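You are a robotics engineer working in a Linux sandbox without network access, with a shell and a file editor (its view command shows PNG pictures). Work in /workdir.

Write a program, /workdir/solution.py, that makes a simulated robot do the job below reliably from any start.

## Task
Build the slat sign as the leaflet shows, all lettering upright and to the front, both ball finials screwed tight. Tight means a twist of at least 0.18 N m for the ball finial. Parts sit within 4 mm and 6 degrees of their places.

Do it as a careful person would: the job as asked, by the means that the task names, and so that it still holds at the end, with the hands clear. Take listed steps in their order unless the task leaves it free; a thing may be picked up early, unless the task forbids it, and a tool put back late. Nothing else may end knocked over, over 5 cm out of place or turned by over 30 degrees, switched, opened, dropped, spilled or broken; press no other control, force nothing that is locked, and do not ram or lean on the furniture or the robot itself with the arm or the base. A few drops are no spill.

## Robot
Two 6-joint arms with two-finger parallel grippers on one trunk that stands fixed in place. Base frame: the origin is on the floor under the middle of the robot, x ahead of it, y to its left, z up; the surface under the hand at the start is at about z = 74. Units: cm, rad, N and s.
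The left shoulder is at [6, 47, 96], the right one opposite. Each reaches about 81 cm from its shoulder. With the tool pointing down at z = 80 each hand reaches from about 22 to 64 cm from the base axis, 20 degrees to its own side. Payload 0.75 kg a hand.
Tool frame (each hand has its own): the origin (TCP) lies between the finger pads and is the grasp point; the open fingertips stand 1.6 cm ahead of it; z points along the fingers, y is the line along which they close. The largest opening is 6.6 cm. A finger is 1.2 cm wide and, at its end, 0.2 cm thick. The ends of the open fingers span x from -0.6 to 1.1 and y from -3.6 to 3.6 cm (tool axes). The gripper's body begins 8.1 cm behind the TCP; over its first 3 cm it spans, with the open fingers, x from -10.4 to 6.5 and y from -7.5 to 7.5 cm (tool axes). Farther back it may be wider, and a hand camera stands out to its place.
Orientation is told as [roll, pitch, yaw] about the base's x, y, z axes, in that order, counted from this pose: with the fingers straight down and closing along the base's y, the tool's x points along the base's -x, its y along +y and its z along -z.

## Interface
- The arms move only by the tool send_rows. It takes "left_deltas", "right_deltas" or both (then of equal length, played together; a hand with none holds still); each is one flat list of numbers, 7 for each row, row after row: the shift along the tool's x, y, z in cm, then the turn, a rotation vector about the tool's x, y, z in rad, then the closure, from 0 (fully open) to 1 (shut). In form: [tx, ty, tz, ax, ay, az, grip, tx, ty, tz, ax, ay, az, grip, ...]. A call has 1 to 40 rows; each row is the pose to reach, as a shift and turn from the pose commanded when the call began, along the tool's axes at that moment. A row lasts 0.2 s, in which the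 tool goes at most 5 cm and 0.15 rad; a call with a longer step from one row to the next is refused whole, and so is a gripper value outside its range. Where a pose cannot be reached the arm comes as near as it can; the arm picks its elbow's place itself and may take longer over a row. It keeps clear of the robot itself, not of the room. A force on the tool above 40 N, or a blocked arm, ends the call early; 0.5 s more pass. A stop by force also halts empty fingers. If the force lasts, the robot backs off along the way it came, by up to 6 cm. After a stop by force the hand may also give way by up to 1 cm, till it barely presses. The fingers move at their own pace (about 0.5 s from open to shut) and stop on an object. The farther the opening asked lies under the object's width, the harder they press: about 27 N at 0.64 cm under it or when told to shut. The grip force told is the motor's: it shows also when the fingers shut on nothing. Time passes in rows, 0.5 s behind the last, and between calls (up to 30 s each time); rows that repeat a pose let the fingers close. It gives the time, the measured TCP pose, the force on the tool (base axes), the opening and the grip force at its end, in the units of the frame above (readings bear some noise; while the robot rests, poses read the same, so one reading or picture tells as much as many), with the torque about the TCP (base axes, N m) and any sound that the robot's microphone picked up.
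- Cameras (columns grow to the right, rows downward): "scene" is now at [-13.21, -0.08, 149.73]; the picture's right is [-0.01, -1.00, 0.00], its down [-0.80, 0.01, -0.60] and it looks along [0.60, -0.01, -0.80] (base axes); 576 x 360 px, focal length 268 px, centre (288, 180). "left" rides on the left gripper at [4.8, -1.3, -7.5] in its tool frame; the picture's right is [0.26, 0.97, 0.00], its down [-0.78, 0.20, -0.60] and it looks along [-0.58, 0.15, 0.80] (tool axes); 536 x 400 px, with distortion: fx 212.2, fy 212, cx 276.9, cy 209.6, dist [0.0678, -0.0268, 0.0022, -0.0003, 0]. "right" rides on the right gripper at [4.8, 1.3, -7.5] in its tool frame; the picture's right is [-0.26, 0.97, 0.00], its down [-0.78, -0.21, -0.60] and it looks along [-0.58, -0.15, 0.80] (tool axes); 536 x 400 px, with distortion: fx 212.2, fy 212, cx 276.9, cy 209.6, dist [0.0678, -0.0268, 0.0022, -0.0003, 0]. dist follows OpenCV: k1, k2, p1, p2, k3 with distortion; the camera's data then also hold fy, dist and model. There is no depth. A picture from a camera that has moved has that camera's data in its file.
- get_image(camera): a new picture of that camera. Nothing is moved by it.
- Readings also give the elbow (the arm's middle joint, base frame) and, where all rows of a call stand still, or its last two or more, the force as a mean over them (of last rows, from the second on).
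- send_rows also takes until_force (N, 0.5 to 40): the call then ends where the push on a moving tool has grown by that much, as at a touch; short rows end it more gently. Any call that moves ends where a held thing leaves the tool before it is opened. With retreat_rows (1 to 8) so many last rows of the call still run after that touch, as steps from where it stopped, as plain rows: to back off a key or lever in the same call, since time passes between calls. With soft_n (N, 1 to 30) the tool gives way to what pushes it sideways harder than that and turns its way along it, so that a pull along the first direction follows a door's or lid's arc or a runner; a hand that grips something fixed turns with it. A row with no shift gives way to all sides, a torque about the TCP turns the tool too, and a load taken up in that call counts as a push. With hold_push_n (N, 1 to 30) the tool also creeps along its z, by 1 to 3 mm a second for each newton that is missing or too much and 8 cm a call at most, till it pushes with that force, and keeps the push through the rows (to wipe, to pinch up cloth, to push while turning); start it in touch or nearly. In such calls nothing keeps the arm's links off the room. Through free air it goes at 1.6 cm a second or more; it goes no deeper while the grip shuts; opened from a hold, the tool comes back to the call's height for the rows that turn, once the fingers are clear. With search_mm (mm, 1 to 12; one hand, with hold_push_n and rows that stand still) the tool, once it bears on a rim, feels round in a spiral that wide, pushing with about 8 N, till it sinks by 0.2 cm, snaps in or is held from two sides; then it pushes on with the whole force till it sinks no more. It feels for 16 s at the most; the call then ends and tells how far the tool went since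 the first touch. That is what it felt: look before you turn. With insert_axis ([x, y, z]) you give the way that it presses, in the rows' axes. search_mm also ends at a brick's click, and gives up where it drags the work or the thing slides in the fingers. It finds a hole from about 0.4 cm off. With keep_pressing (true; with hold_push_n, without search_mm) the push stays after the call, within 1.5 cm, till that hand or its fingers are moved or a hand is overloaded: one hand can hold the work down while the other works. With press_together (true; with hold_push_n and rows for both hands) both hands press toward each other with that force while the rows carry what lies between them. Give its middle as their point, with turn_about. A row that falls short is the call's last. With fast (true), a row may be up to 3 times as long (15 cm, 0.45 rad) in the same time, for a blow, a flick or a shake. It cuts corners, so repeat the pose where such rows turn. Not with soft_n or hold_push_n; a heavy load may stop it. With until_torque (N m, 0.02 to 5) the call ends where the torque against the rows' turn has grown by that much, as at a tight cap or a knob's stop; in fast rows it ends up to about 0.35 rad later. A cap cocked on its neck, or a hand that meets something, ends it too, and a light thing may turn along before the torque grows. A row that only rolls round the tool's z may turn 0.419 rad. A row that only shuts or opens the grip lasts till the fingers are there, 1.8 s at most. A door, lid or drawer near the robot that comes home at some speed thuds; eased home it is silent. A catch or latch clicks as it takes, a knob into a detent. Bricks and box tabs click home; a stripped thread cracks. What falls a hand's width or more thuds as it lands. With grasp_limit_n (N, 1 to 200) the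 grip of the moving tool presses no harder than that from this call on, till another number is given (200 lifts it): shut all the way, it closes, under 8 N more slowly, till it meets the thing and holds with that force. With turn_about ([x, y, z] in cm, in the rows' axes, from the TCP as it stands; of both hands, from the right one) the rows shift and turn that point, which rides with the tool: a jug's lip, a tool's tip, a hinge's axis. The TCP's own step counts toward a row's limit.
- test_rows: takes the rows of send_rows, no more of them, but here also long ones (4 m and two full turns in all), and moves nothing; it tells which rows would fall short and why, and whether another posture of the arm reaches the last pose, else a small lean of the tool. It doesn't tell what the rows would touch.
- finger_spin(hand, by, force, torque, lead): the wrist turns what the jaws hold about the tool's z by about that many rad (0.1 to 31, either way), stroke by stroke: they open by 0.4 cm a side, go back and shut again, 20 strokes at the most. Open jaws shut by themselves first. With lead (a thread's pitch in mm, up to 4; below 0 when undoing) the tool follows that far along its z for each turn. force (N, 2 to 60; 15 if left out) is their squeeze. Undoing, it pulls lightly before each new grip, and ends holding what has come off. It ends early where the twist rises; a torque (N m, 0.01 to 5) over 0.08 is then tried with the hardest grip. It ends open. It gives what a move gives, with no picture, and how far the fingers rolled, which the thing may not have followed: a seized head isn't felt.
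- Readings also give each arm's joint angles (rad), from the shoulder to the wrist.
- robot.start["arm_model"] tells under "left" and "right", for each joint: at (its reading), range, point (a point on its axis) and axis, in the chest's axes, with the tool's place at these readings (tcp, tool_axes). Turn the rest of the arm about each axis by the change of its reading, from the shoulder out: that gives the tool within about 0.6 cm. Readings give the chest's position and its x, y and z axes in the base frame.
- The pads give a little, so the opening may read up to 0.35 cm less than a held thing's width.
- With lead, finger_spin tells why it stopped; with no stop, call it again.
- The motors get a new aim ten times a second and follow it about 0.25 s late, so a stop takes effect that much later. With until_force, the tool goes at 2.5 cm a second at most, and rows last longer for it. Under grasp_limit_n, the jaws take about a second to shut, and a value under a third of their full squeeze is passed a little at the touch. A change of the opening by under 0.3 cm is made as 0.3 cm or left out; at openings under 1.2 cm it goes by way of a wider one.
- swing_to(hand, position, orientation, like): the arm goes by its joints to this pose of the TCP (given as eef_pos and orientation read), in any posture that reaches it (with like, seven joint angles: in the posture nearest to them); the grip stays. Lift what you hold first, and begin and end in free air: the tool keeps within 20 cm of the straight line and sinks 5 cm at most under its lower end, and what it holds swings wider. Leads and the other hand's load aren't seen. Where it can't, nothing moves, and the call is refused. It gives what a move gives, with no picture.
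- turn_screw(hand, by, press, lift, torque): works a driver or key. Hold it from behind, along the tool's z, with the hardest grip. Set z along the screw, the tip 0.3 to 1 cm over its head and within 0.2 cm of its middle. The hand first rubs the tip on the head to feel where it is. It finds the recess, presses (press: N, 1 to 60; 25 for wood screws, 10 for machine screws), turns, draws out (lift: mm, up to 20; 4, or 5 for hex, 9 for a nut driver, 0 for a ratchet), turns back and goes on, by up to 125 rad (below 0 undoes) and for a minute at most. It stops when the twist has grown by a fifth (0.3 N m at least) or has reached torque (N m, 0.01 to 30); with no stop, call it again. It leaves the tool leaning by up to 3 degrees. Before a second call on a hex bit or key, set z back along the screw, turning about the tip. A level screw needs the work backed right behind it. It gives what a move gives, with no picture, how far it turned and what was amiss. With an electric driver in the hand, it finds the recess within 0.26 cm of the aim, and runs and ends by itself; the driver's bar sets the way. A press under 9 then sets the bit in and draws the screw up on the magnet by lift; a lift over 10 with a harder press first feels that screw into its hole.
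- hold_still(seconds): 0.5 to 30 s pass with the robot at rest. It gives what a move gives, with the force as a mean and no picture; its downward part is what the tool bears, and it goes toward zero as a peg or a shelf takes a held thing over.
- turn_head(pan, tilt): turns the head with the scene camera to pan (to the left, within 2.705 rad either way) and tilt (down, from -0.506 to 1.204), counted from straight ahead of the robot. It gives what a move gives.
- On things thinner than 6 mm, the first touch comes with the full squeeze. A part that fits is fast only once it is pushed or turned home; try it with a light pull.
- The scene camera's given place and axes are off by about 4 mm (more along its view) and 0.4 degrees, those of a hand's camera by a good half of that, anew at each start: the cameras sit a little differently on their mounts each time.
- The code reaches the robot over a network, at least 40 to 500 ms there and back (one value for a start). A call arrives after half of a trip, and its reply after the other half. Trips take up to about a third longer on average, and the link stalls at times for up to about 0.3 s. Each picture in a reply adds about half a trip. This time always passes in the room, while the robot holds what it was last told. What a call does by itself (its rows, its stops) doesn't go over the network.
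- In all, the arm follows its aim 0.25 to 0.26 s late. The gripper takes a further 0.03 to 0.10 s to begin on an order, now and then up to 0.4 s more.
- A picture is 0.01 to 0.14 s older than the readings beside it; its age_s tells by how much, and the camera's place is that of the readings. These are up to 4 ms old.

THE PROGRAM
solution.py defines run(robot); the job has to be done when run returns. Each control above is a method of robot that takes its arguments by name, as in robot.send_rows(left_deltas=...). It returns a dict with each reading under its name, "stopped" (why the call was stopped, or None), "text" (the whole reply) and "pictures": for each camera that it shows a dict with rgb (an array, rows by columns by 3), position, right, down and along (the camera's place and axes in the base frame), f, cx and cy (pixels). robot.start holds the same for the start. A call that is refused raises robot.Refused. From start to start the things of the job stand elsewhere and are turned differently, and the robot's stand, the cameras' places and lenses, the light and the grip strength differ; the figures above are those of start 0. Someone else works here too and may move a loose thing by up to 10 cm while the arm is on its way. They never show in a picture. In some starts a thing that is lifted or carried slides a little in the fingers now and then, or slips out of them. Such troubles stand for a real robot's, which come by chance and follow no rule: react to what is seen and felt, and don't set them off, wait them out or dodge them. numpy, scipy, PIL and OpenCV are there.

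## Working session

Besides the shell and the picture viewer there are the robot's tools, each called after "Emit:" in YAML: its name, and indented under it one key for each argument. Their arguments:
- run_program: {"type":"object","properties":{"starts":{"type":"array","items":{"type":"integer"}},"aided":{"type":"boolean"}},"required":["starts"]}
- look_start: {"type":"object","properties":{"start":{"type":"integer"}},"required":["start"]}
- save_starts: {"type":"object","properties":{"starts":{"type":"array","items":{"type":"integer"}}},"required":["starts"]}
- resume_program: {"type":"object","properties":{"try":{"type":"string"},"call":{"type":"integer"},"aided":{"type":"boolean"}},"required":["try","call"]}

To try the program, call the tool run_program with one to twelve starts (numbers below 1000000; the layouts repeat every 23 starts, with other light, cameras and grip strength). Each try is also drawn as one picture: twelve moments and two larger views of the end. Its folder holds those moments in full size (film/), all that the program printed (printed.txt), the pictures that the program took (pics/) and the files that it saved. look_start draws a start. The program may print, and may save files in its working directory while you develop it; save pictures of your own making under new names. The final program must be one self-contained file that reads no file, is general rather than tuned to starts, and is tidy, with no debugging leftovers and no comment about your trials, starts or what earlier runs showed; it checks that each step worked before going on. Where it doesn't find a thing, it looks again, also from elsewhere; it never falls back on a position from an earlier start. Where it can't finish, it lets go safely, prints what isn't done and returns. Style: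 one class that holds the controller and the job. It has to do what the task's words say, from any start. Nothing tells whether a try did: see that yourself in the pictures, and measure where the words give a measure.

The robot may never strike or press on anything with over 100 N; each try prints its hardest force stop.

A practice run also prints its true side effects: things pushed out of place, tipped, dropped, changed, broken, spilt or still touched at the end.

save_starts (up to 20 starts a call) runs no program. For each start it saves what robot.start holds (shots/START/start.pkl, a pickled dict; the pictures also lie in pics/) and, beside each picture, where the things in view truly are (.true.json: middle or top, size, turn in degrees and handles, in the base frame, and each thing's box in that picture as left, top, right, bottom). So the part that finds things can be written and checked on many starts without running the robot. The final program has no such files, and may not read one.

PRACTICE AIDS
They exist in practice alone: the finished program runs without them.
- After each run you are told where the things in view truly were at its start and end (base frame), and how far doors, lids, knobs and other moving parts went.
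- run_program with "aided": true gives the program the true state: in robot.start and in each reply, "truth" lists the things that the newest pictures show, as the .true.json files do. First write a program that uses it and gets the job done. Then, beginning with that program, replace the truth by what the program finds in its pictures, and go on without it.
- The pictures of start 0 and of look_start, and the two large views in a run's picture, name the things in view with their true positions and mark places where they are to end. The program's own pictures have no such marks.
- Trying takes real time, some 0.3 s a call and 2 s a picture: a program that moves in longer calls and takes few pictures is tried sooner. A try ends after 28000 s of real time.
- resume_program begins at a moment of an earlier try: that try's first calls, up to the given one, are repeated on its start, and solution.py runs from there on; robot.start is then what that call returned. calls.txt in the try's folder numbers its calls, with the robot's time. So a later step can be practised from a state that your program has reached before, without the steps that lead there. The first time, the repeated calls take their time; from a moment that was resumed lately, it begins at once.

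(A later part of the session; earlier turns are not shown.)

```bash
cd /workdir && cat src/00_head.py src/10_geo.py src/20_shapes.py src/25_holds.py
```

```text
"""Builds the slat sign with two arms.

Parts, arms and cameras are frames in one tree, with one joint Gaussian over their errors. Each
picture corrects it by laying the edges of the parts' known shapes on the edges that show. Moves
are planned in joint space against the same shapes. Units are cm, rad, N and s.
"""
import heapq
import itertools
from types import SimpleNamespace

import cv2
import numpy as np
from scipy.ndimage import map_coordinates
from scipy.optimize import linear_sum_assignment
from scipy.spatial import ConvexHull
from scipy.spatial.transform import Rotation

X, Y, Z = np.eye(3)
DEG = np.pi / 180
TABLE = 74.0

# The arms.
JOINTS = [0, 1, 3, 4, 5, 6]
UPPER_ARM, FOREARM, HAND = np.array([5.95, 0, 30.0]), 30.0, 19.97
LOWEST = np.array([-2.0, -1.7, 0.33, -2.4, 0.22, -2.95])
HIGHEST = np.array([2.0, 1.19, 2.95, 2.4, 2.1, 2.95])
MASSES = np.array([0.79, 0.32, 0.41, 0.115, 0.6])
GIVE = np.array([3, 3, 3, 12, 15, 30]) * 1e-3
STICKING = np.array([5.5, 12, 9, 2, 3, 6]) * 1e-3
WOBBLE = np.array([0.1] * 3 + [0.004] * 3)
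SLIP = np.array([0.15, 0.05, 0.15, 0.02, 0.03, 0.008])
SLIDE = np.array([1.3, 0, 1.3, 0, 0.2, 0])
NUDGE = np.array([0.3, 0.3, 0, 0, 0, 0.02])
LEVERS = np.array([45, 45, 35, 18, 20, 10])
OPEN = 6.6
FAR = 10.0
DOWN = np.diag([-1.0, 1.0, -1.0])
TIP = np.array([0.25, 0, 1.6])
LOOKOUTS = (33, 20, 99, 0, 0), (31, 10, 94, -75, 5), (44, 12, 100, -35, 25)

# The kit, and its order in the leaflet: slats from the bottom up, stars from left to right.
SLATS = ("green", "blue", "white", "yellow", "red")
STARS = ("red", "white", "blue")
FOOT_HEIGHT, POST_X, POST_HEIGHT, TENON, STUD = 3.6, 8.9, 18.7, 2.5, 2.4
BALL, STROKE, TIGHT, AMPLE_TWIST = 2.3 * Z, 5.6, 0.18, 0.26
SLAT_HEIGHT, SPACER_HEIGHT, RAIL_HEIGHT, STAR_PITCH = 2.9, 0.8, 1.4, 4.8

# Where both arms reach the top of the sign from above: the foot's x, y and yaw.
SITE = np.array([30.0, 0.0, -92 * DEG])
CHART_CORNER, CHART_CELL = np.array([21, -27, 0]), np.array([1.5, 1.5, 7.5 * DEG])
HAULS = np.r_[np.outer([3, 1.5], np.exp(2j * np.pi * np.arange(12) / 12)).ravel(), 0]
PIN_PRESS = 8.0

# Colours, as ranges of (brightness, red over green, blue over green), in logs against the table's.
TINTS = {
    "brown": ((-1.3, 0.0, -0.16), (-0.3, 0.28, 0.1)),
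    "wood": ((-1.2, -0.05, -0.45), (0.1, 0.25, -0.075)),
    "post": ((-1.4, 0.02, -0.6), (-0.17, 0.3, -0.11)),
    "dark": ((-4, -0.5, -0.35), (-0.62, 0.25, 0.5)),
    "white": ((-0.6, -0.4, 0.05), (1.5, -0.04, 0.34)),
    "red": ((-2.2, 0.33, -0.4), (0.1, 3, 0.5)),
    "green": ((-2.2, -3, -0.45), (0.1, -0.22, 0.15)),
    "blue": ((-2.2, -2, 0.33), (0.2, 0, 3)),
    "yellow": ((-1.4, -0.15, -3), (0.4, 0.22, -0.36)),
}


def require(condition, trouble):
    if not condition:
        raise RuntimeError(trouble)


# ---------------------------------------------------------------------------------------------
# Poses and kinematics. Most of these functions take stacks of their arguments, too.

def unit(v):
    v = np.asarray(v, float)
    return v / np.maximum(np.linalg.norm(v, axis=-1, keepdims=True), 1e-12)


def length(v):
    return np.linalg.norm(v, axis=-1)


def wrap(angle, period=2 * np.pi):
    return (angle + period / 2) % period - period / 2


def rot(vector):
    """The matrix of a rotation vector."""
    vector = np.asarray(vector, float)
    matrices = Rotation.from_rotvec(vector.reshape(-1, 3)).as_matrix()
    return matrices.reshape(vector.shape + (3,))


def pose(place=(0, 0, 0), axes=np.eye(3)):
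    out = np.zeros(np.broadcast_shapes(np.shape(place)[:-1], np.shape(axes)[:-2]) + (4, 4))
    out[..., :3, :3], out[..., :3, 3], out[..., 3, 3] = axes, place, 1
    return out


def shift(x=0.0, y=0.0, z=0.0):
    return pose(np.stack(np.broadcast_arrays(x, y, z), -1))


def turn(axis, angle):
    return pose(axes=rot(np.multiply.outer(angle, axis)))


def upright(x, y, z, yaw):
    return shift(x, y, z) @ turn(Z, yaw)


def leaning(heading, lean, spin=0.0):
    """A tool that points down, leans toward a heading and is spun about its own axis."""
    return turn(Z, heading) @ turn(Y, -np.asarray(lean)) @ pose(axes=DOWN) @ turn(Z, spin)


def inv(t):
    back = np.swapaxes(t[..., :3, :3], -1, -2)
    return pose(-(back @ t[..., :3, 3:])[..., 0], back)


def apply(t, points):
    return np.asarray(points, float) @ np.swapaxes(t[..., :3, :3], -1, -2) + (
        t[..., None, :3, 3] if t.ndim > 2 else t[:3, 3])


def twist(t):
    """The shift and the rotation vector of a pose."""
    vectors = Rotation.from_matrix(t[..., :3, :3].reshape(-1, 3, 3)).as_rotvec()
    return np.concatenate([t[..., :3, 3], vectors.reshape(t.shape[:-2] + (3,))], -1)


def untwist(v):
    v = np.asarray(v, float)
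    return pose(v[..., :3], rot(v[..., 3:]))


def between(a, b, shares):
    """Poses on the straight way from one pose to another."""
    return a @ untwist(np.multiply.outer(shares, twist(inv(a) @ b)))


def screws(t):
    """How the six small motions of a frame look in the base frame."""
    axes = t[:3, :3]
    return np.block([[axes, np.cross(t[:3, 3], axes.T).T], [0 * axes, axes]])


def yaw_of(t):
    return np.arctan2(t[..., 1, 0], t[..., 0, 0])


def grid(*ranges):
    """All combinations of these values, as one flat array for each range."""
    return [g.ravel() for g in np.meshgrid(*ranges, indexing="ij")]


def joint_axes(side):
    return np.array([-side * Z, Y, Y, -side * Z, Y, -side * Z])


def chain(side, q):
    """The frames of the six joints and of the tool, seen from the shoulder (left: side = 1)."""
    steps = 0 * Z, 0 * Z, UPPER_ARM, FOREARM * Z, 0 * Z, 0 * Z
    frames = [np.eye(4)]
    for step, axis, angle in zip(steps, joint_axes(side), np.moveaxis(q, -1, 0)):
        frames.append(frames[-1] @ pose(step, rot(np.multiply.outer(angle, axis))))
    return np.stack(frames[1:] + [frames[-1] @ shift(z=HAND)], -3)


def joints_for(side, tool):
    """The joint angles, elbow up, for a tool pose seen from the shoulder."""
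    x, y, z = np.moveaxis(tool[..., :3, 3] - HAND * tool[..., :3, 2], -1, 0)
    upper, crank = length(UPPER_ARM), np.arctan2(UPPER_ARM[0], UPPER_ARM[2])
    cosine = (x * x + y * y + z * z - upper ** 2 - FOREARM ** 2) / (2 * upper * FOREARM)
    bend, swing = np.arccos(np.clip(cosine, -1, 1)), np.arctan2(y, x)
    lift = np.arctan2(np.hypot(x, y), z) - np.arctan2(np.sin(bend), upper / FOREARM + np.cos(bend))
    m = inv(turn(Z, swing) @ turn(Y, lift + bend)) @ tool
    return np.stack([-side * swing, lift - crank, bend + crank,
                     -side * np.arctan2(m[..., 1, 2], m[..., 0, 2]),
                     np.arccos(np.clip(m[..., 2, 2], -1, 1)),
                     -side * np.arctan2(m[..., 2, 1], -m[..., 2, 0])], -1)


def leeway(q):
    """How far a posture is from the nearest limit of the range that is used; below 0 beyond it."""
    return np.minimum(q - LOWEST, HIGHEST - q).min(-1)


def joint_screws(side, frames):
    axes = np.einsum("...jab,jb->...ja", frames[..., :6, :3, :3], joint_axes(side))
    return np.concatenate([np.cross(frames[..., :6, :3, 3], axes), axes], -1)


def sag(side, q):
    """How far the arm's own weight turns each of its soft joints."""
    frames = chain(side, q)
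    shoulder, elbow, wrist, tool = (frames[..., j, :3, 3] for j in (1, 2, 3, 6))
    middles = np.stack([0.3 * shoulder + 0.7 * elbow, 0.6 * elbow + 0.4 * wrist,
                        0.15 * elbow + 0.85 * wrist, 0.7 * wrist + 0.3 * tool,
                        0.53 * wrist + 0.47 * tool - frames[..., 6, :3, 0]], -2)
    weights = np.outer(MASSES, -9.81 * Z) + 0 * middles
    loads = np.concatenate([weights, np.cross(middles, weights)], -1)
    carried = np.triu(np.ones((6, 6)))[:, 1:] @ loads
    return GIVE * (joint_screws(side, frames) * carried).sum(-1) / 100


# ---------------------------------------------------------------------------------------------
# Shapes: convex solids that hide and block, balls that fill them, and points on their edges.

def box(low, high):
    return np.array(list(itertools.product(*zip(low, high))), float)


def slab(x, y, low, high):
    """The corners of a box with these half widths."""
    return box((-x, -y, low), (x, y, high))


def edge(a, b, face, other=None, dark=(0, 0, 0), smooth=False, margin=0.12):
    """Points on an edge between two faces.

    `dark` points to its darker side, if that is known. A smooth edge shows only as an outline.
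    """
    a, b = np.array(a, float), np.array(b, float)
    span = max(length(b - a) - 2 * margin, length(b - a) / 3)
    count = max(1, round(span / 0.25))
    rows = np.zeros((count, 6, 3))
    rows[:, 0] = (a + b) / 2 + np.outer((np.arange(count) + 0.5) / count - 0.5, unit(b - a) * span)
    rows[:, 1:] = (unit(b - a), unit(face), unit(face if other is None else other), dark,
                   (span / count, smooth, 0))
    return rows


def lifted(outline, level, axis=2):
    return np.roll(np.c_[outline, np.full(len(outline), level)], axis + 1, 1)


def prism_edges(outline, low, high, axis=2, ends=(-1, 1)):
    """The edges of a counter-clockwise outline that is drawn out along an axis."""
    levels = {-1: lifted(outline, low, axis), 1: lifted(outline, high, axis)}
    along = np.eye(3)[axis]
    sides = np.roll(levels[1], -1, 0) - levels[1]
    normals = np.cross(sides, along)
    out = []
    for i, normal in enumerate(normals):
        if np.cross(normals[i - 1], normal)[axis] > 0:
            out.append(edge(levels[-1][i], levels[1][i], normals[i - 1], normal))
        out += [edge(levels[end][i], levels[end][i] + sides[i], normal, end * along) for end in ends]
    return out


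def slab_edges(x, y, low, high, ends=(-1, 1)):
    return prism_edges([(-x, -y), (x, -y), (x, y), (-x, y)], low, high, ends=ends)


def ring(radius, sides, start=0.5):
    angles = (np.arange(sides) + start) * 2 * np.pi / sides
    return np.c_[np.cos(angles), np.sin(angles)] * radius


def hole_edges(x, level, width, sides=4):
    rim = lifted(ring(width / 2 / np.cos(np.pi / sides), sides), 0)
    middle = np.array([x, 0, level])
    return [edge(middle + a, middle + b, Z, dark=-unit(a + b), margin=0.12 * (sides == 4))
            for a, b in zip(rim, np.roll(rim, -1, 0))]


def lathe(profile, sides=8):
    return np.concatenate([lifted(ring(radius, sides), level) for radius, level in profile])


def lathe_edges(profile, sides=24):
    """The outlines of a round thing, given by (radius, height) from the bottom up."""
    rims = lathe(profile, sides).reshape(-1, sides, 3)
    sideways = np.roll(rims, -1, 1) - rims
    faces = [np.tile(-Z, (sides, 1)), *np.cross(sideways[:-1], np.diff(rims, axis=0)),
             np.tile(Z, (sides, 1))]
    out = []
    for k, i in np.ndindex(len(rims), sides):
        point, above = rims[k, i], faces[k + 1]
        out.append(edge(point, point + sideways[k, i], faces[k][i], above[i], smooth=True, margin=0))
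        if k + 1 < len(rims):
            out.append(edge(point, rims[k + 1, i], above[i - 1], above[i], smooth=True, margin=0))
    return out


def balls_in(points):
    """Balls (middle and radius) that fill the box round these points."""
    low, size = points.min(0), np.ptp(points, axis=0)
    counts = np.ceil(size / max(size.min(), 0.9) - 0.25).astype(int).clip(1)
    cells = np.array(list(np.ndindex(*counts))) + 0.5
    return np.c_[low + cells * size / counts, np.full(len(cells), 0.58 * (size / counts).max())]


def planes_of(points):
    planes = ConvexHull(points).equations
    return planes[np.unique(planes.round(4), axis=0, return_index=True)[1]]


def shape(solids, edges=(), balls=None, bevel=0.0):
    points, edges = np.concatenate(solids), np.concatenate([np.zeros((0, 6, 3)), *edges])
    edges[:, 5, 2] = bevel * (1 - (edges[:, 2] * edges[:, 3]).sum(1)).clip(max=1)
    middle = (points.min(0) + points.max(0)) / 2
    planes = [planes_of(s) for s in solids]
    return SimpleNamespace(
        planes=np.concatenate(planes), counts=[len(p) for p in planes], points=points,
        middle=middle, radius=length(points - middle).max(), edges=edges,
        balls=np.concatenate([balls_in(s) for s in solids]) if balls is None else np.array(balls))


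def foot_shape():
    label = [edge((-6.8, -4.33, z), (6.8, -4.33, z), -Y, dark=(z - 2) * Z) for z in (0.57, 3.05)]
    holes = [e for x in (-POST_X, POST_X) for e in hole_edges(x, FOOT_HEIGHT, 1.6)]
    size = 11.5, 4.28, 0, FOOT_HEIGHT
    return shape([slab(*size)], slab_edges(*size) + holes + label, bevel=0.05)


def post_shape():
    """Its origin lies where the tenon begins; the groove faces along x."""
    outline = [(-1.2, -1.2), (1.2, -1.2), (1.2, -0.45), (0.4, -0.45), (0.4, 0.45), (1.2, 0.45),
               (1.2, 1.2), (-1.2, 1.2)]
    tenon, stud = (0.77, 0.77, -TENON, 0), [(0.25, POST_HEIGHT), (0.25, POST_HEIGHT + STUD)]
    solids = [slab(1.2, 1.2, 0, POST_HEIGHT), slab(*tenon), lathe(stud, 4)]
    return shape(solids, prism_edges(outline, 0, POST_HEIGHT) + slab_edges(*tenon, ends=(-1,))
                 + lathe_edges(stud, 12))


def block_shape(x, y, height):
    return shape([slab(x, y, 0, height)], slab_edges(x, y, 0, height))


def strip_shape(height, bevel):
    """The edges at its ends count threefold, as they alone show where it is lengthwise."""
    edges = slab_edges(8.4, 0.4, 0, height)
    return shape([slab(8.4, 0.4, 0, height)], edges + 2 * [e for e in edges if len(e) < 20], bevel=bevel)


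def rail_shape():
    holes = [e for x in (-STAR_PITCH, 0, STAR_PITCH) for e in hole_edges(x, RAIL_HEIGHT, 0.88)]
    holes += [e for x in (-POST_X, POST_X) for e in hole_edges(x, RAIL_HEIGHT, 0.8, 10)]
    size = 10.6, 1.2, 0, RAIL_HEIGHT
    return shape([slab(*size)], slab_edges(*size) + holes, bevel=0.02)


def finial_shape():
    neck, ball = [(0.87, 0), (0.87, 1.0)], [(0.9, 1.0), (1.39, 1.65), (1.39, 2.55), (0.77, 3.2)]
    return shape([lathe(neck), lathe(ball)], lathe_edges(neck) + lathe_edges(ball),
                 balls=[(0, 0, 0.85, 0.85), (0, 0, 2, 1.4)])


def star_shape():
    """Its origin lies at the top of the hole that its peg stands in."""
    outline = ring(np.tile([[2.2], [1.1]], (5, 1)), 10, start=0) + (1.9, 0)
    rays = [outline[[i - 1, i, i + 1, (i + 5) % 10]] for i in range(0, 10, 2)]
    peg = 0.4, 0.4, -1.1, 0.9
    solids = [np.r_[lifted(ray, -0.4, 1), lifted(ray, 0.4, 1)] for ray in rays] + [slab(*peg)]
    return shape(solids, prism_edges(outline, -0.4, 0.4, axis=1) + slab_edges(*peg, ends=(-1,)),
                 balls=balls_in(slab(2, 0.4, -1.1, 4.1)), bevel=0.04)


def rack_shape(rails, height):
    bars = [box((x - 0.45, -9.6, 0), (x + 0.45, 9.6, height)) for x in (-rails, rails)]
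    return shape(bars + [slab(rails + 0.45, 9.8, 0, 0.45)])


def leaflet_shape():
    lean = turn(X, -30 * DEG)
    rim = apply(lean, lifted([(0, -21.5), (30.7, -21.5), (30.7, 21.5), (0, 21.5)], 0, axis=1))
    edges = [edge(a, b, -lean[:3, 1], dark=unit((a + b) / 2 - rim.mean(0)))
             for a, b in zip(rim, np.roll(rim, -1, 0))]
    return shape([np.r_[rim, rim + 0.5 * Y]], edges)


def surroundings_shape(left):
    """The space kept clear over the other kits and their leaflets; one kit begins this far left."""
    return shape([box((38, left, 70), (100, 120, 80)), box((74, 33, 70), (100, 120, 106)),
                  box((20, -120, 70), (100, -57, 81)), box((55, -120, 70), (100, -62, 106))], balls=[])


def finger_shape(side):
    """One finger in the tool's axes, with its pad's tip at y = 0."""
    flip = np.array([1, side, 1])
    tip = np.array([(-0.23, 0.03, 1.6), (0.73, 0.03, 1.6), (0.73, 0.19, 1.6), (-0.23, 0.19, 1.6),
                    (-2.27, 0.58, -4), (1.43, 1.85, -2), (2.0, 0.4, -2), (-1.5, 1.85, -2),
                    (-2.3, 2.3, -4.6)]) * flip
    root = np.array([(x, y, z) for y in (0.3, 2.4) for x, z in
                     [(1.7, -2), (2.9, -3.2), (3, -4.6), (2.3, -7.6), (-2.7, -7.6), (-2.5, -4.6)]])
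    pad, outer = flip * (0, -1, -0.1), flip * (0, 1, 0.46)
    edges = [edge(tip[0], tip[4], pad, (-1, 0, 0.36), X, smooth=True),
             edge(tip[2], tip[5], (1, 0, 0.2), outer, side * -Y, smooth=True),
             edge(tip[0], tip[1], pad, Z, -Z, smooth=True)]
    balls = np.array([(0, 0.15, 1.4, 0.2), (0.55, 0.15, 1.4, 0.2), (-0.15, 0.3, 0.9, 0.33),
                      (0.55, 0.3, 0.9, 0.33), (-0.3, 0.52, 0.2, 0.45), (0.6, 0.52, 0.2, 0.45),
                      (-0.5, 0.8, -0.7, 0.6), (0.65, 0.8, -0.7, 0.6), (-0.8, 1.15, -2, 0.85),
                      (1, 1.15, -2, 0.85), (-1.3, 1.4, -4, 1.15), (1.8, 1.4, -4, 1.2),
                      (-1.4, 1.4, -6.3, 1.3), (1.3, 1.4, -6.3, 1.3)]) * (1, side, 1, 1)
    return shape([tip, root * flip], edges, balls)


def hand_shape(side):
    """The gripper's body with its cameras."""
    return shape([box((-3, -7.5, -10.2), (1.7, 7.5, -7.6)), box((-3.8, -3, -21), (2.2, 3, -10)),
                  box((-10.4, -2.5, -14.2), (-4, 0, -9.8)), box((-10.4, 0, -14.2), (-4, 2.5, -9.8)),
                  box((3.6, -1.6 - 1.3 * side, -10), (6.6, 1.6 - 1.3 * side, -7.1))])



def holds_of(width, opening, lift, xs, zs, sides, leans, tilts=0, pads=TIP, base=np.eye(4),
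             lengthwise=False):
    """Ways to take a part, each as three tool poses in its frame that lead up to the grasp.

    A point between the pads ends at (x, z) over a base, and the hand leans about the line along
    which they close. It comes from above, or lengthwise. It may also be tilted across that line
    for the take; the part then turns with the pads.
    """
    x, z, yaw, lean, tilt = grid(xs, zs, np.arange(sides) * 2 * np.pi / sides,
                                 np.multiply(leans, DEG), np.multiply(tilts, DEG))
    places, backs = base @ turn(Z, yaw) @ shift(x, 0, z), shift(z=[4.5, 2, 0])
    hands = (leaning(0, lean) @ inv(pose(pads)))[:, None]
    ways = hands @ inv(backs) if lengthwise else backs @ hands
    return SimpleNamespace(
        width=width + 0 * x, opening=opening + 0 * x, lift=lift + 0 * x, yaw=yaw, lean=lean,
        held=places[:, None] @ ways, taken=(places @ turn(X, tilt))[:, None] @ ways,
        cost=0.5 * np.abs(x - np.mean(xs)) + 4 * np.abs(lean) + 30 * np.abs(tilt))


def post_holds():
    """A post is held from beside, by two faces or by two corners."""
    holds = holds_of(2.4, 5.4, 4, 0.7, [6, 8, 10, 12], 8, range(40, 91, 5), lengthwise=True)
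    corners = np.abs(np.sin(2 * holds.yaw))
    holds.width *= 1 + 0.41 * corners
    holds.cost += corners * (30 - 19 * holds.lean)
    return holds


def some(holds, which):
    return SimpleNamespace(**{name: values[which] for name, values in vars(holds).items()})


def stances(form, turns):
    """The poses in which a shape, turned in these ways, rests on the middle of a floor."""
    points = apply(turns, form.points)
    low, high = points.min(1), points.max(1)
    return pose(-(low + high * (1, 1, 0)) * (0.5, 0.5, 1)) @ turns


def hauled(place, hole, step):
    """Where the foot (x, y, yaw) gets to when a hole is drawn by a short step, given as x + iy.

    The far end trails. Pushing it ahead is less sure, which the second result puts a price on.
    """
    along = hole * np.exp(1j * place[..., 2])
    swing = np.angle(POST_X + 11.5 + step / along)
    middle = place[..., 0] + 1j * place[..., 1] + step + POST_X * along * (1 - np.exp(1j * swing))
    return (np.stack([middle.real, middle.imag, place[..., 2] + swing], -1),
            np.minimum((step / along).real, 0) ** 2 / 4)


def unrest(places):
    """What it costs to leave the foot at these places."""
    off = np.concatenate([places[..., :2] - SITE[:2], wrap(places[..., 2:] - SITE[2])], -1)
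    return length(off / (1.5, 0.7, 3.5 * DEG)) ** 2


def charted(table, places):
    """Reads a table over the foot's places."""
    cells = (places - CHART_CORNER) / CHART_CELL
    cells[..., 2] %= table.shape[2] - 1
    return map_coordinates(table, np.moveaxis(cells, -1, 0), order=1, cval=500)
```

```bash
cd /workdir && cat src/30_vision.py src/40_frames.py
```

```text
# ---------------------------------------------------------------------------------------------
# Pictures.

def view_of(picture, camera):
    """A picture with its camera. In `light`, blur leaves an edge between dark and bright in its place."""
    rgb = np.asarray(picture["rgb"], np.float32)
    return SimpleNamespace(
        camera=camera, rgb=rgb, image=cv2.GaussianBlur(rgb, (0, 0), 0.6), oriented=None, tints=None,
        light=cv2.GaussianBlur((rgb / 100) ** 1.65, (0, 0), 0.6),
        size=np.array(rgb.shape[1::-1]), dist=np.array(picture.get("dist", np.zeros(5)), float),
        focal=np.array([picture["f"], picture.get("fy", picture["f"])]),
        centre=np.array([picture["cx"], picture["cy"]]) - 0.5)


def camera_pose(picture):
    axes = np.array([picture["right"], picture["down"], picture["along"]]).T
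    return pose(picture["position"], Rotation.from_matrix(axes).as_matrix())


def project(view, points, camera=None):
    """The pixels of points in the base frame, and which of them lie in the picture."""
    local = apply(inv(view.camera.world if camera is None else camera), points)
    x, y = np.moveaxis(local[..., :2] / np.maximum(local[..., 2:], 1e-3), -1, 0)
    k1, k2, p1, p2, k3 = view.dist
    ahead = (local[..., 2] > 1) & (x * x + y * y < 2.8)
    r = np.minimum(x * x + y * y, 2.8)
    gain = 1 + r * (k1 + r * (k2 + r * k3))
    bent = np.stack([x * gain + 2 * p1 * x * y + p2 * (r + 2 * x * x),
                     y * gain + 2 * p2 * x * y + p1 * (r + 2 * y * y)], -1)
    pixels = np.clip(bent * view.focal + view.centre, -3000, 3000)
    return pixels, ahead & (pixels > 3).all(-1) & (pixels < view.size - 4).all(-1)


def sample(image, pixels):
    table = np.asarray(pixels, np.float32).reshape(len(pixels), -1, 2)
    values = cv2.remap(image, table, None, cv2.INTER_LINEAR, borderMode=cv2.BORDER_REPLICATE)
    return values.reshape(pixels.shape[:-1] + image.shape[2:])


def hidden(eye, points, nodes):
    """Which points lie behind a solid of these nodes."""
    out = np.zeros(len(points), bool)
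    for node in nodes:
        back = inv(node.world)
        start, form = apply(back, eye), node.shape
        rays = apply(back, points) - start
        share = np.clip(rays @ (form.middle - start) / (rays * rays).sum(1), 0, 1)
        near = ~out & (length(start + share[:, None] * rays - form.middle) < form.radius)
        if near.any():
            rate = rays[near] @ form.planes[:, :3].T
            gap = form.planes[:, :3] @ start + form.planes[:, 3] + 0.01
            cross = -gap / np.where(np.abs(rate) < 1e-9, 1e-9, rate)
            firsts = np.cumsum([0] + form.counts[:-1])
            enter = np.maximum.reduceat(np.where(rate <= -1e-9, cross, 0), firsts, 1)
            leave = np.minimum.reduceat(np.where(rate > -1e-9, cross, 9), firsts, 1)
            reach = 1 - 0.03 / length(rays[near])[:, None]
            out[near] = ((enter > 0) & (enter < np.minimum(leave, reach))).any(1)
    return out


def marks_of(view, nodes, blockers):
    """The edge points of these nodes that should show in a view."""
    edges = np.concatenate([node.shape.edges for node in nodes])
    owner = np.repeat(np.arange(len(nodes)), [len(node.shape.edges) for node in nodes])
    worlds = np.array([node.world for node in nodes])[owner]
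    turned = np.einsum("nab,nkb->nka", worlds[:, :3, :3], edges[:, :5])
    points, eye = turned[:, 0] + worlds[:, :3, 3], view.camera.world[:3, 3]
    facing = np.einsum("na,nfa->nf", unit(eye - points), turned[:, 2:4])
    smooth = edges[:, 5, 1] > 0
    pixels, shown = project(view, points)
    shown &= np.where(smooth, facing.prod(1) < 0, facing.max(1) > 0.03)
    shown[shown] = ~hidden(eye, points[shown], blockers)
    along, darker = (project(view, points + 0.01 * turned[:, k])[0] - pixels for k in (1, 4))
    normals = unit(along) @ np.array([[0.0, 1], [-1, 0]])
    weights = np.minimum(1, length(along) * 100 * edges[:, 5, 0] / 3)
    weights *= np.where(smooth, 1, np.clip(np.abs(facing).min(1) / 0.2, 0.15, 1))
    totals = np.bincount(owner, weights * shown, len(nodes))
    variances = (0.6 ** 2 + (0.025 * view.focal[0] / length(points - eye)) ** 2) * (1 + totals / 60)[owner]
    local = edges[:, 0] - edges[:, 5, 2:] * edges[np.arange(len(edges)), 2 + np.abs(facing).argmax(1)]
    return SimpleNamespace(
        nodes=nodes, owner=owner[shown], local=local[shown], normals=normals[shown],
        weights=weights[shown], totals=totals, trust=(weights / variances)[shown],
        dark=np.sign((darker * normals).sum(1).round(6))[shown])


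def trace(view, marks):
    """The marks' pixels, and how these follow a small motion given in the base frame."""
    worlds = np.array([node.world for node in marks.nodes])[marks.owner]
    points = np.einsum("nab,nb->na", worlds[:, :3, :3], marks.local) + worlds[:, :3, 3]
    pixels = project(view, points + 0.01 * np.array([0 * X, X, Y, Z])[:, None])[0]
    slope = np.moveaxis(pixels[1:] - pixels[0], 0, -1) * 100
    return pixels[0], np.concatenate([slope, np.cross(points[:, None], slope)], -1)


def edges_near(view, pixels, marks, radius):
    """How far along each mark's normal the likeliest edge lies, and its strength from 0 to 1."""
    steps = np.arange(-radius - 1, radius + 1.01, 0.5)
    line = pixels[:, None] + steps[:, None] * marks.normals[:, None]
    aside = marks.normals[:, None, ::-1] * (1, -1)
    profile = sum(sample(view.light, line + k * aside) for k in (-1, 0, 1)) / 3
    slope = profile[:, 2:] - profile[:, :-2]
    size = length(slope) * (slope.sum(2) * marks.dark[:, None] <= 0)
    mid, before, after = size[:, 1:-1], size[:, :-2], size[:, 2:]
    contrast = 60 * mid / (profile[:, 2:-2].mean(2) + 0.02) ** 0.7
    merit = np.where((mid >= before) & (mid > after), contrast / (contrast + 12), 0)
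    best = (merit * np.exp(-0.7 * (steps[2:-2] / radius) ** 2)).argmax(1)
    pick = np.arange(len(best)), best
    bend = np.minimum(before[pick] + after[pick] - 2 * mid[pick], -1e-6)
    offsets = steps[2:-2][best] + 0.25 * np.clip((before[pick] - after[pick]) / bend, -1, 1)
    return offsets, np.clip((contrast[pick] - 2.5) / 7, 0, 1) * (merit[pick] > 0)


def oriented(view, blur):
    """Edge strength across each of 12 directions, spread by this many pixels."""
    if view.oriented is None:
        gx, gy = (cv2.Sobel(view.image, cv2.CV_32F, *d, scale=1 / 8) for d in ((1, 0), (0, 1)))
        gain = 1 / (view.image.mean(2) / 100 + 0.1)
        xx, xy, yy = ((a * b).sum(2) * gain for a, b in ((gx, gx), (gx, gy), (gy, gy)))
        across = [np.maximum(c * c * xx + 2 * c * s * xy + s * s * yy, 0)
                  for c, s in ring(1, 24, start=0)[:12].astype(np.float32)]
        view.oriented = [a / (a + 60) * (a / (xx + yy + 1e-3)) ** 6 for a in across]
    width = 2 * int(5 * blur) + 1
    return [np.pad(cv2.GaussianBlur(m, (0, 0), blur) - 0.5 * cv2.blur(m, (width, width)), 1)
            for m in view.oriented]


def best_mixes(view, pixels, normals, modes, keep=4):
    """The likeliest mixes of the ways in which marks may be displaced, each of variance 1.

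    The search begins on a coarse grid and narrows round its best points.
    """
    sizes = np.sqrt((modes ** 2).sum(1).mean(0)) + 1e-6
    bins = np.rint(np.arctan2(normals[:, 1], normals[:, 0]) * 12 / np.pi).astype(int) % 12
    step = 1.5
    while np.prod(2 * np.rint(3.3 * sizes / step) + 1) > 150000:
        step *= 1.5
    shifts = step * np.stack(grid(*(np.arange(-n, n + 1) for n in np.rint(3.3 * sizes / step))), 1)
    while True:
        shifts = shifts[length(shifts / sizes) < 4]
        mixes, maps = np.float32(shifts / sizes), oriented(view, 0.55 * step)
        scores = np.zeros(len(mixes))
        for pixel, mode, k in zip(np.float32(pixels + 1.5), np.float32(modes), bins):
            u, v = (mode @ mixes.T + pixel[:, None]).astype(int)
            scores += maps[k][v.clip(0, view.size[1] + 1), u.clip(0, view.size[0] + 1)]
        scores = scores / len(pixels) - 0.003 / step * length(mixes) ** 2
        peaks, least = [], scores.max() - 0.4 * abs(scores.max())
        while len(peaks) < (keep if step < 2 else 25) and scores.max() >= least:
            peaks.append(shifts[scores.argmax()])
            scores[length(shifts - peaks[-1]) < 2.1 * step] = -np.inf
        if step < 2:
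            return np.array(peaks) / sizes
        step /= 1.5
        around = np.stack(grid(*([-1, 0, 1] if size > step / 5 else [0] for size in sizes)), 1)
        shifts = (np.array(peaks)[:, None] + step * around).reshape(-1, len(sizes))


def likeness(tints, colour):
    """How well tints match a colour, from 0 to 1."""
    margins = np.minimum(tints - TINTS[colour][0], TINTS[colour][1] - tints) / (0.3, 0.08, 0.08)
    return np.clip(margins + 0.5, 0, 1).prod(-1)


def spots(colour, weight, xs, ys, zs):
    """Places on a thing that have a colour (its own if None), or with a weight below 0 have not."""
    points = np.stack(grid(xs, ys, zs), 1)
    return [(point, colour, weight / len(points)) for point in points]


def probes_of(part, stance):
    """The coloured spots by which a part shows in a stance; for a fallen one they follow its shape."""
    if stance[2, 2] > 0.99:
        return [(apply(stance, point), colour, weight) for point, colour, weight in part.probes]
    steps = 0.6 * np.arange(-24, 25)
    points = np.stack(grid(steps, steps, apply(stance, part.shape.middle)[2]), 1)
    depths = gaps(points, [SimpleNamespace(shape=part.shape, world=stance)])
    return [(point, part.probes[0][1], weight / chosen.sum())
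            for chosen, weight in ((depths < -0.1, 1), (np.abs(depths - 1.3) < 0.3, -0.8))
            for point in points[chosen]]


def likely_places(view, probes, middle, reach, yaws, keep):
    """The (match, x, y, yaw) at which the coloured spots of a thing on the table match a view best.

    A spot may be allowed several colours; each of them then counts up to its even share.
    """
    cell = 0.4
    pad = int(max(length(point[:2]) for point, _, _ in probes) / cell) + 2
    xs, ys = (m + cell * np.arange(-n - pad, n + pad + 1)
              for m, n in zip(middle, (np.array(reach) / cell).astype(int)))
    rows, columns = len(xs) - 2 * pad, len(ys) - 2 * pad
    levels = {}
    for height in {point[2] for point, _, _ in probes}:
        pixels, shown = project(view, np.stack(grid(xs, ys, TABLE + height), 1))
        tints = sample(view.tints, pixels.reshape(len(xs), len(ys), 2))
        levels[height] = np.where(shown.reshape(len(xs), -1, 1), tints, 9)
    total, most = np.zeros((len(yaws), rows, columns), np.float32), 0
    for colour in sorted({colour for _, colours, _ in probes for colour in colours}):
        own = [probe for probe in probes if colour in probe[1]]
        maps = {z: np.float32(likeness(levels[z], colour)) for z in {point[2] for point, _, _ in own}}
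        share = sum(max(weight, 0) / len(colours) for _, colours, weight in own)
        for sums, axes in zip(total, rot(np.outer(yaws, Z))):
            score = np.zeros_like(sums)
            for point, _, weight in own:
                i, j = np.rint(axes @ point / cell)[:2].astype(int) + pad
                score += weight * maps[point[2]][i:i + rows, j:j + columns]
            sums += np.minimum(score, share)
        most += share
    best, out = total.max(0) / most, []
    for _ in range(keep):
        i, j = np.unravel_index(best.argmax(), best.shape)
        out.append((best[i, j], xs[i + pad], ys[j + pad], yaws[total[:, i, j].argmax()]))
        best[max(i - 4, 0):i + 5, max(j - 4, 0):j + 5] = -1
    return out


def gaps(points, nodes):
    """About how far each point is from the nearest solid of these nodes; below 0 inside."""
    flat = points.reshape(-1, 3).astype(np.float32)
    out = np.full(len(flat), FAR, np.float32)
    for node in nodes:
        form, back = node.shape, inv(node.world).astype(np.float32)
        near = length(flat - apply(node.world, form.middle).astype(np.float32)) < form.radius + FAR
        if near.any():
            planes = form.planes.astype(np.float32) @ back
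            heights = planes[:, :3] @ flat[near].T + planes[:, 3:]
            solids = np.split(heights, np.cumsum(form.counts[:-1]))
            out[near] = np.minimum(out[near], np.min([s.max(0) for s in solids], 0))
    return out.reshape(points.shape[:-1])


def lineage(node):
    return [node] + lineage(node.parent) if node else []


def among(node, nodes):
    return any(node is other for other in nodes)


def index(node, nodes):
    return [node is other for other in nodes].index(True)


# ---------------------------------------------------------------------------------------------

class SignBuilder:
    """The controller and the job."""

    def __init__(self, robot):
        self.robot = robot
        self.nodes, self.cov = [], np.zeros((0, 0))
        self.random = np.random.default_rng(0)
        self.head = self.add("head")
        self.scene = self.add("scene", sigma=[0.4, 0.4, 0.6] + [0.007] * 3, parent=self.head)
        self.arms = self.left, self.right = self.add_arm("left", 1), self.add_arm("right", -1)
        self.left.other, self.right.other = self.right, self.left
        self.add_room()
        self.add_kit()
        self.add_holds()
        self.built, self.part = [], self.foot
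        self.read(robot.start)

    # ----------------------------------------------------------------------------- the frames

    def add(self, name, rest=np.eye(4), sigma=0, parent=None, form=None, **extra):
        """A new frame. It lies within about `sigma` of `rest`, as seen from its parent."""
        node = SimpleNamespace(**{"name": name, "shape": form, "known": True, "probes": [],
                                  "colour": None, "arm": None, "stances": np.eye(4)[None], **extra})
        node.slot = np.arange(6) + len(self.cov)
        self.cov = np.pad(self.cov, (0, 6))
        self.nodes.append(node)
        self.put(node, rest, sigma, parent)
        return node

    def add_arm(self, name, side):
        arm = SimpleNamespace(
            name=name, side=side, q=np.zeros(6), offsets=np.zeros(6), aim=None, closure=0.0,
            width=OPEN, hold=None, held=None, lens=None, drag=np.c_[np.zeros(6), STICKING],
            drag_cov=np.tile(np.diag([3e-3, 2e-3]) ** 2, (6, 1, 1)))
        shoulder = self.robot.start["arm_model"][name]["point"][1] + 96 * Z
        arm.base = self.add("base", pose(shoulder), [0.45] * 3 + [0.002] * 3)
        arm.joints = self.add("joints", sigma=np.array([1.5, 1.5, 2, 4, 3, 3]) * DEG,
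                              parent=arm.base, arm=arm)
        arm.hand = self.add("hand", sigma=WOBBLE, parent=arm.joints, form=hand_shape(side))
        arm.mount = self.add("mount", sigma=[0.22] * 3 + [0.005] * 3, parent=arm.hand)
        arm.camera = self.add(name, parent=arm.mount)
        arm.grasp = self.add("grasp", parent=arm.hand)
        arm.fingers = [self.add("finger", parent=arm.hand, form=finger_shape(s)) for s in (1, -1)]
        arm.links = [self.add("upper arm", form=shape([box((-3, -4, -4), (7, 4, 33))])),
                     self.add("forearm", form=shape([slab(3, 3.2, -3, 33)]))]
        arm.body = [arm.hand, *arm.fingers, *arm.links]
        return arm

    def add_room(self):
        self.table = self.add("table", form=shape([box((10, -150, 60), (150, 150, TABLE))], balls=[]))
        self.add("platform", form=shape([box((-40, -60, 60), (18.5, 60, 83.6)),
                                         box((-8, 37, 80), (17, 57, 100)),
                                         box((-8, -57, 80), (17, -37, 100))], balls=[]))
        self.surroundings = self.add("other kits", form=surroundings_shape(34))

    def add_kit(self):
        def loose(name, form, probes=()):
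            return self.add(name, turn(Z, -np.pi / 2), form=form, probes=list(probes), known=False)

        def stocked(name, form, probes, holder, places, colour=None):
            return [self.add(name, place, [0.06, 0.04, 0.03, 0.015, 0.004, 0.005], holder, form,
                             probes=probes, colour=colour) for place in places]

        span = np.linspace(-1, 1, 9)
        self.foot = loose("foot", foot_shape(), (
            spots("brown", 1, 10.5 * span, [-3, 0, 3], 3.6)
            + spots("dark", 0.4, [-POST_X, POST_X], 0, 3.6)
            + spots("brown", -0.5, 9 * span, [-6, 6], 3.6)
            + spots("brown", -0.3, [-13, 13], [-2, 2], 3.6)))
        self.label_seen = False
        self.rail = loose("cross rail", rail_shape(), (
            spots("wood", 1, [-10, -7.4, -6.3, -3, -1.8, 1.8, 3, 6.3, 7.4, 10], [-0.6, 0.6], 1.4)
            + spots("dark", 0.6, [-POST_X, -STAR_PITCH, 0, STAR_PITCH, POST_X], 0, 1.4)
            + spots("dark", -0.6, [-6.8, -2.4, 2.4, 6.8], 0, 1.4)
            + spots("wood", -0.8, 9 * span, [-3.2, 3.2], 1.4)
            + spots("wood", -0.2, [-12.2, 12.2], 0, 1.4)))
        self.post_rack = loose("post rack", block_shape(7, 3, 3.2))
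        self.posts = stocked(
            "post", post_shape(), spots("post", 1, [-0.7, 0.7], 0, [0, 2, 9, 16, 18.3])
            + spots("post", -0.5, [-2.8, 2.8], 0, [2, 16]) + spots("post", -0.5, 0, 0, [-4, 21.5]),
            self.post_rack, [upright(-4, 0, 3.2, 0), upright(4, 0, 3.2, np.pi)])
        self.slat_rack = loose("slat rack", rack_shape(6.4, 1.3))
        self.slats = stocked(
            "slat", strip_shape(SLAT_HEIGHT, 0.04), spots(None, 1, 7.8 * span, 0, 2.9)
            + spots(None, -0.4, [-9.6, 9.6], 0, 2.9),
            self.slat_rack, shift(0, 4.0 * np.arange(-2, 3), 0.5), SLATS)
        self.spacer_rack = loose("spacer rack", rack_shape(5, 1.6))
        self.spacers = stocked(
            "spacer", strip_shape(SPACER_HEIGHT, 0.05), spots("dark", 1, 7.8 * span, 0, 0.6)
            + spots("dark", -0.8, 7.8 * span[::2], [-1.9, 1.9], 0.6)
            + spots("dark", -0.2, [-9.4, 9.4], 0, 0.6),
            self.spacer_rack, shift(0, 3.9 * np.arange(-2, 3), 1.2))
        self.finials = [loose("finial", finial_shape(), (
            spots("white", 1, [-0.6, 0, 0.6], [-0.6, 0, 0.6], 2.4)
            + spots("white", -0.8, [-2.5, 2.5], [-1, 1], 2.4)
            + spots("white", -0.8, [-1, 1], [-2.5, 2.5], 2.4)
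            + spots("red", -1, [-2, 2], [-2, 2], 2.4))) for _ in range(2)]
        self.star_rack = loose("star rack", block_shape(8.5, 2, 1.8))
        self.stars = stocked(
            "star", star_shape(), spots(None, 1, [-0.6, 0, 0.6], -0.4, [1.5, 2.3])
            + spots(None, -0.3, [-3.3, 3.3], -0.4, 1.5),
            self.star_rack, shift(7.0 * np.arange(-1, 2), 0, 1.8), STARS)
        self.leaflet = loose("leaflet", leaflet_shape(), (
            spots("white", 1, 21 * span, 0.6, 1) + spots("white", -1, 20 * span, -1.2, 0)
            + spots("white", -0.5, [-23, 23], 0.6, 1)))
        self.racks = [self.post_rack, self.slat_rack, self.spacer_rack, self.star_rack]
        self.parts = [self.foot, self.rail, *self.posts, *self.slats, *self.spacers,
                      *self.finials, *self.stars]

    def add_holds(self):
        """Gives each part the ways in which it can rest and be taken, also when it lies on a face."""
        def either(*sizes):
            return np.unique(np.outer([-1, 1], sizes))

        def flat(level, roll):
            return shift(z=level) @ turn(X, roll * DEG) @ shift(z=-0.4)

        leans, offsets = either(0, 5, 10, 15, 20, 27, 30), either(0, 1.5, 3, 3.8, 4.5)
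        tilts, rolls = either(*range(0, 16, 3)), turn(X, np.array([0, -90, 90, -45, 45]) * DEG)
        rail = [holds_of(2.4, 4.6, 3, either(0, 1.75, 3.5), 0.45, 2, leans, either(0, 8))]
        spacer = [holds_of(0.8, 2.6, 2.5, offsets, 0.15, 2, leans, tilts[1::2])]
        slat = [holds_of(0.8, 2.6, 4.5, offsets, 1.7, 2, leans, tilts)]
        slat += [holds_of(2.9, 3.9, 4, offsets, 0.25, 2, either(0, 15, 30, 40, 50),
                          base=flat(1.45, roll), lengthwise=True) for roll in (-90, 90)]
        finial = [holds_of(2.8, 4.8, 4, 0, 2.35, 16, range(0, 61, 10), pads=0.1 * X, lengthwise=True)]
        star = [holds_of(0.8, 3, 2.5, 0, 1.3, 2, leans, tilts),
                holds_of(2.55, 3.6, 3, 0, [0.3, 0.45], 2, either(10, 20, 30, 40),
                         base=flat(0.8, 90) @ turn(Z, np.pi / 2), lengthwise=True)]
        for parts, turns, holds in (
                ([self.rail], rolls[:1], rail), (self.spacers, rolls[:1], spacer),
                (self.slats, rolls, slat), (self.stars, rolls[:2], star),
                (self.finials, turn(X, [0, 73 * DEG]), finial),
                (self.posts, turn(Y, np.pi / 2) @ turn(Z, np.arange(4) * np.pi / 2), [post_holds()])):
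            for part in parts:
                part.stances, part.holds = stances(part.shape, turns), holds

    def put(self, node, rest, sigma, parent=None):
        """Gives a frame a new place, and forgets all else about it."""
        node.rest, node.parent = rest, parent
        node.world = (parent.world if parent else np.eye(4)) @ rest
        self.loosen(node, sigma, 0)

    def loosen(self, node, sigma, keep=1.0):
        """Adds doubt about a frame's place, and keeps only a share of the former error."""
        self.cov[node.slot] *= keep
        self.cov[:, node.slot] *= keep
        self.cov[node.slot, node.slot] += np.square(sigma)

    def unsettle(self, node, sigma):
        """Adds doubt that is given along and about the base's axes."""
        self.loosen(node, (np.reshape(sigma, (2, 3)) @ np.abs(node.world[:3, :3])).ravel())

    def hang(self, node, parent, world=None):
        """Hangs a frame on another one, where it is."""
        world = node.world if world is None else world
        change = np.eye(len(self.cov))
        change[node.slot] = np.linalg.solve(screws(world), self.motion(node) - self.motion(parent))
        self.cov = change @ self.cov @ change.T
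        node.parent, node.rest = parent, inv(parent.world) @ world if parent else world
        self.refresh()

    def motion(self, node):
        """How a frame moves, in the base frame, with each of the errors."""
        out = np.zeros((6, len(self.cov)))
        for link in lineage(node):
            out[:, link.slot] = link.screws if link.arm else screws(link.world)
        return out

    def doubt(self, node, seen_from=None):
        """The standard errors of a frame along and about its own axes."""
        rows = np.linalg.solve(screws(node.world), self.motion(node) - self.motion(seen_from))
        return np.sqrt(np.abs(np.diag(rows @ self.cov @ rows.T)))

    def refresh(self, errors=None, commit=False):
        """Works out where all frames lie, with these errors made good."""
        errors = np.zeros(len(self.cov)) if errors is None else errors
        for node, step in zip(self.nodes, untwist(errors.reshape(-1, 6))):
            if node.arm:
                arm, offsets = node.arm, node.arm.offsets + errors[node.slot]
                frames = arm.base.world @ chain(arm.side, arm.q + offsets)
                node.world, node.screws = frames[6], joint_screws(arm.side, frames).T
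                arm.links[0].rest, arm.links[1].rest = frames[1:3]
                arm.offsets = offsets if commit else arm.offsets
            else:
                local = node.rest @ step
                node.world = node.parent.world @ local if node.parent else local
                node.rest = local if commit else node.rest

    def things(self, but=()):
        """All solid frames whose place is known."""
        return [node for node in self.nodes if node.shape and not among(node, but)
                and all(link.known for link in lineage(node))]

    def children(self, node):
        return [other for other in self.nodes if other.parent is node]
```

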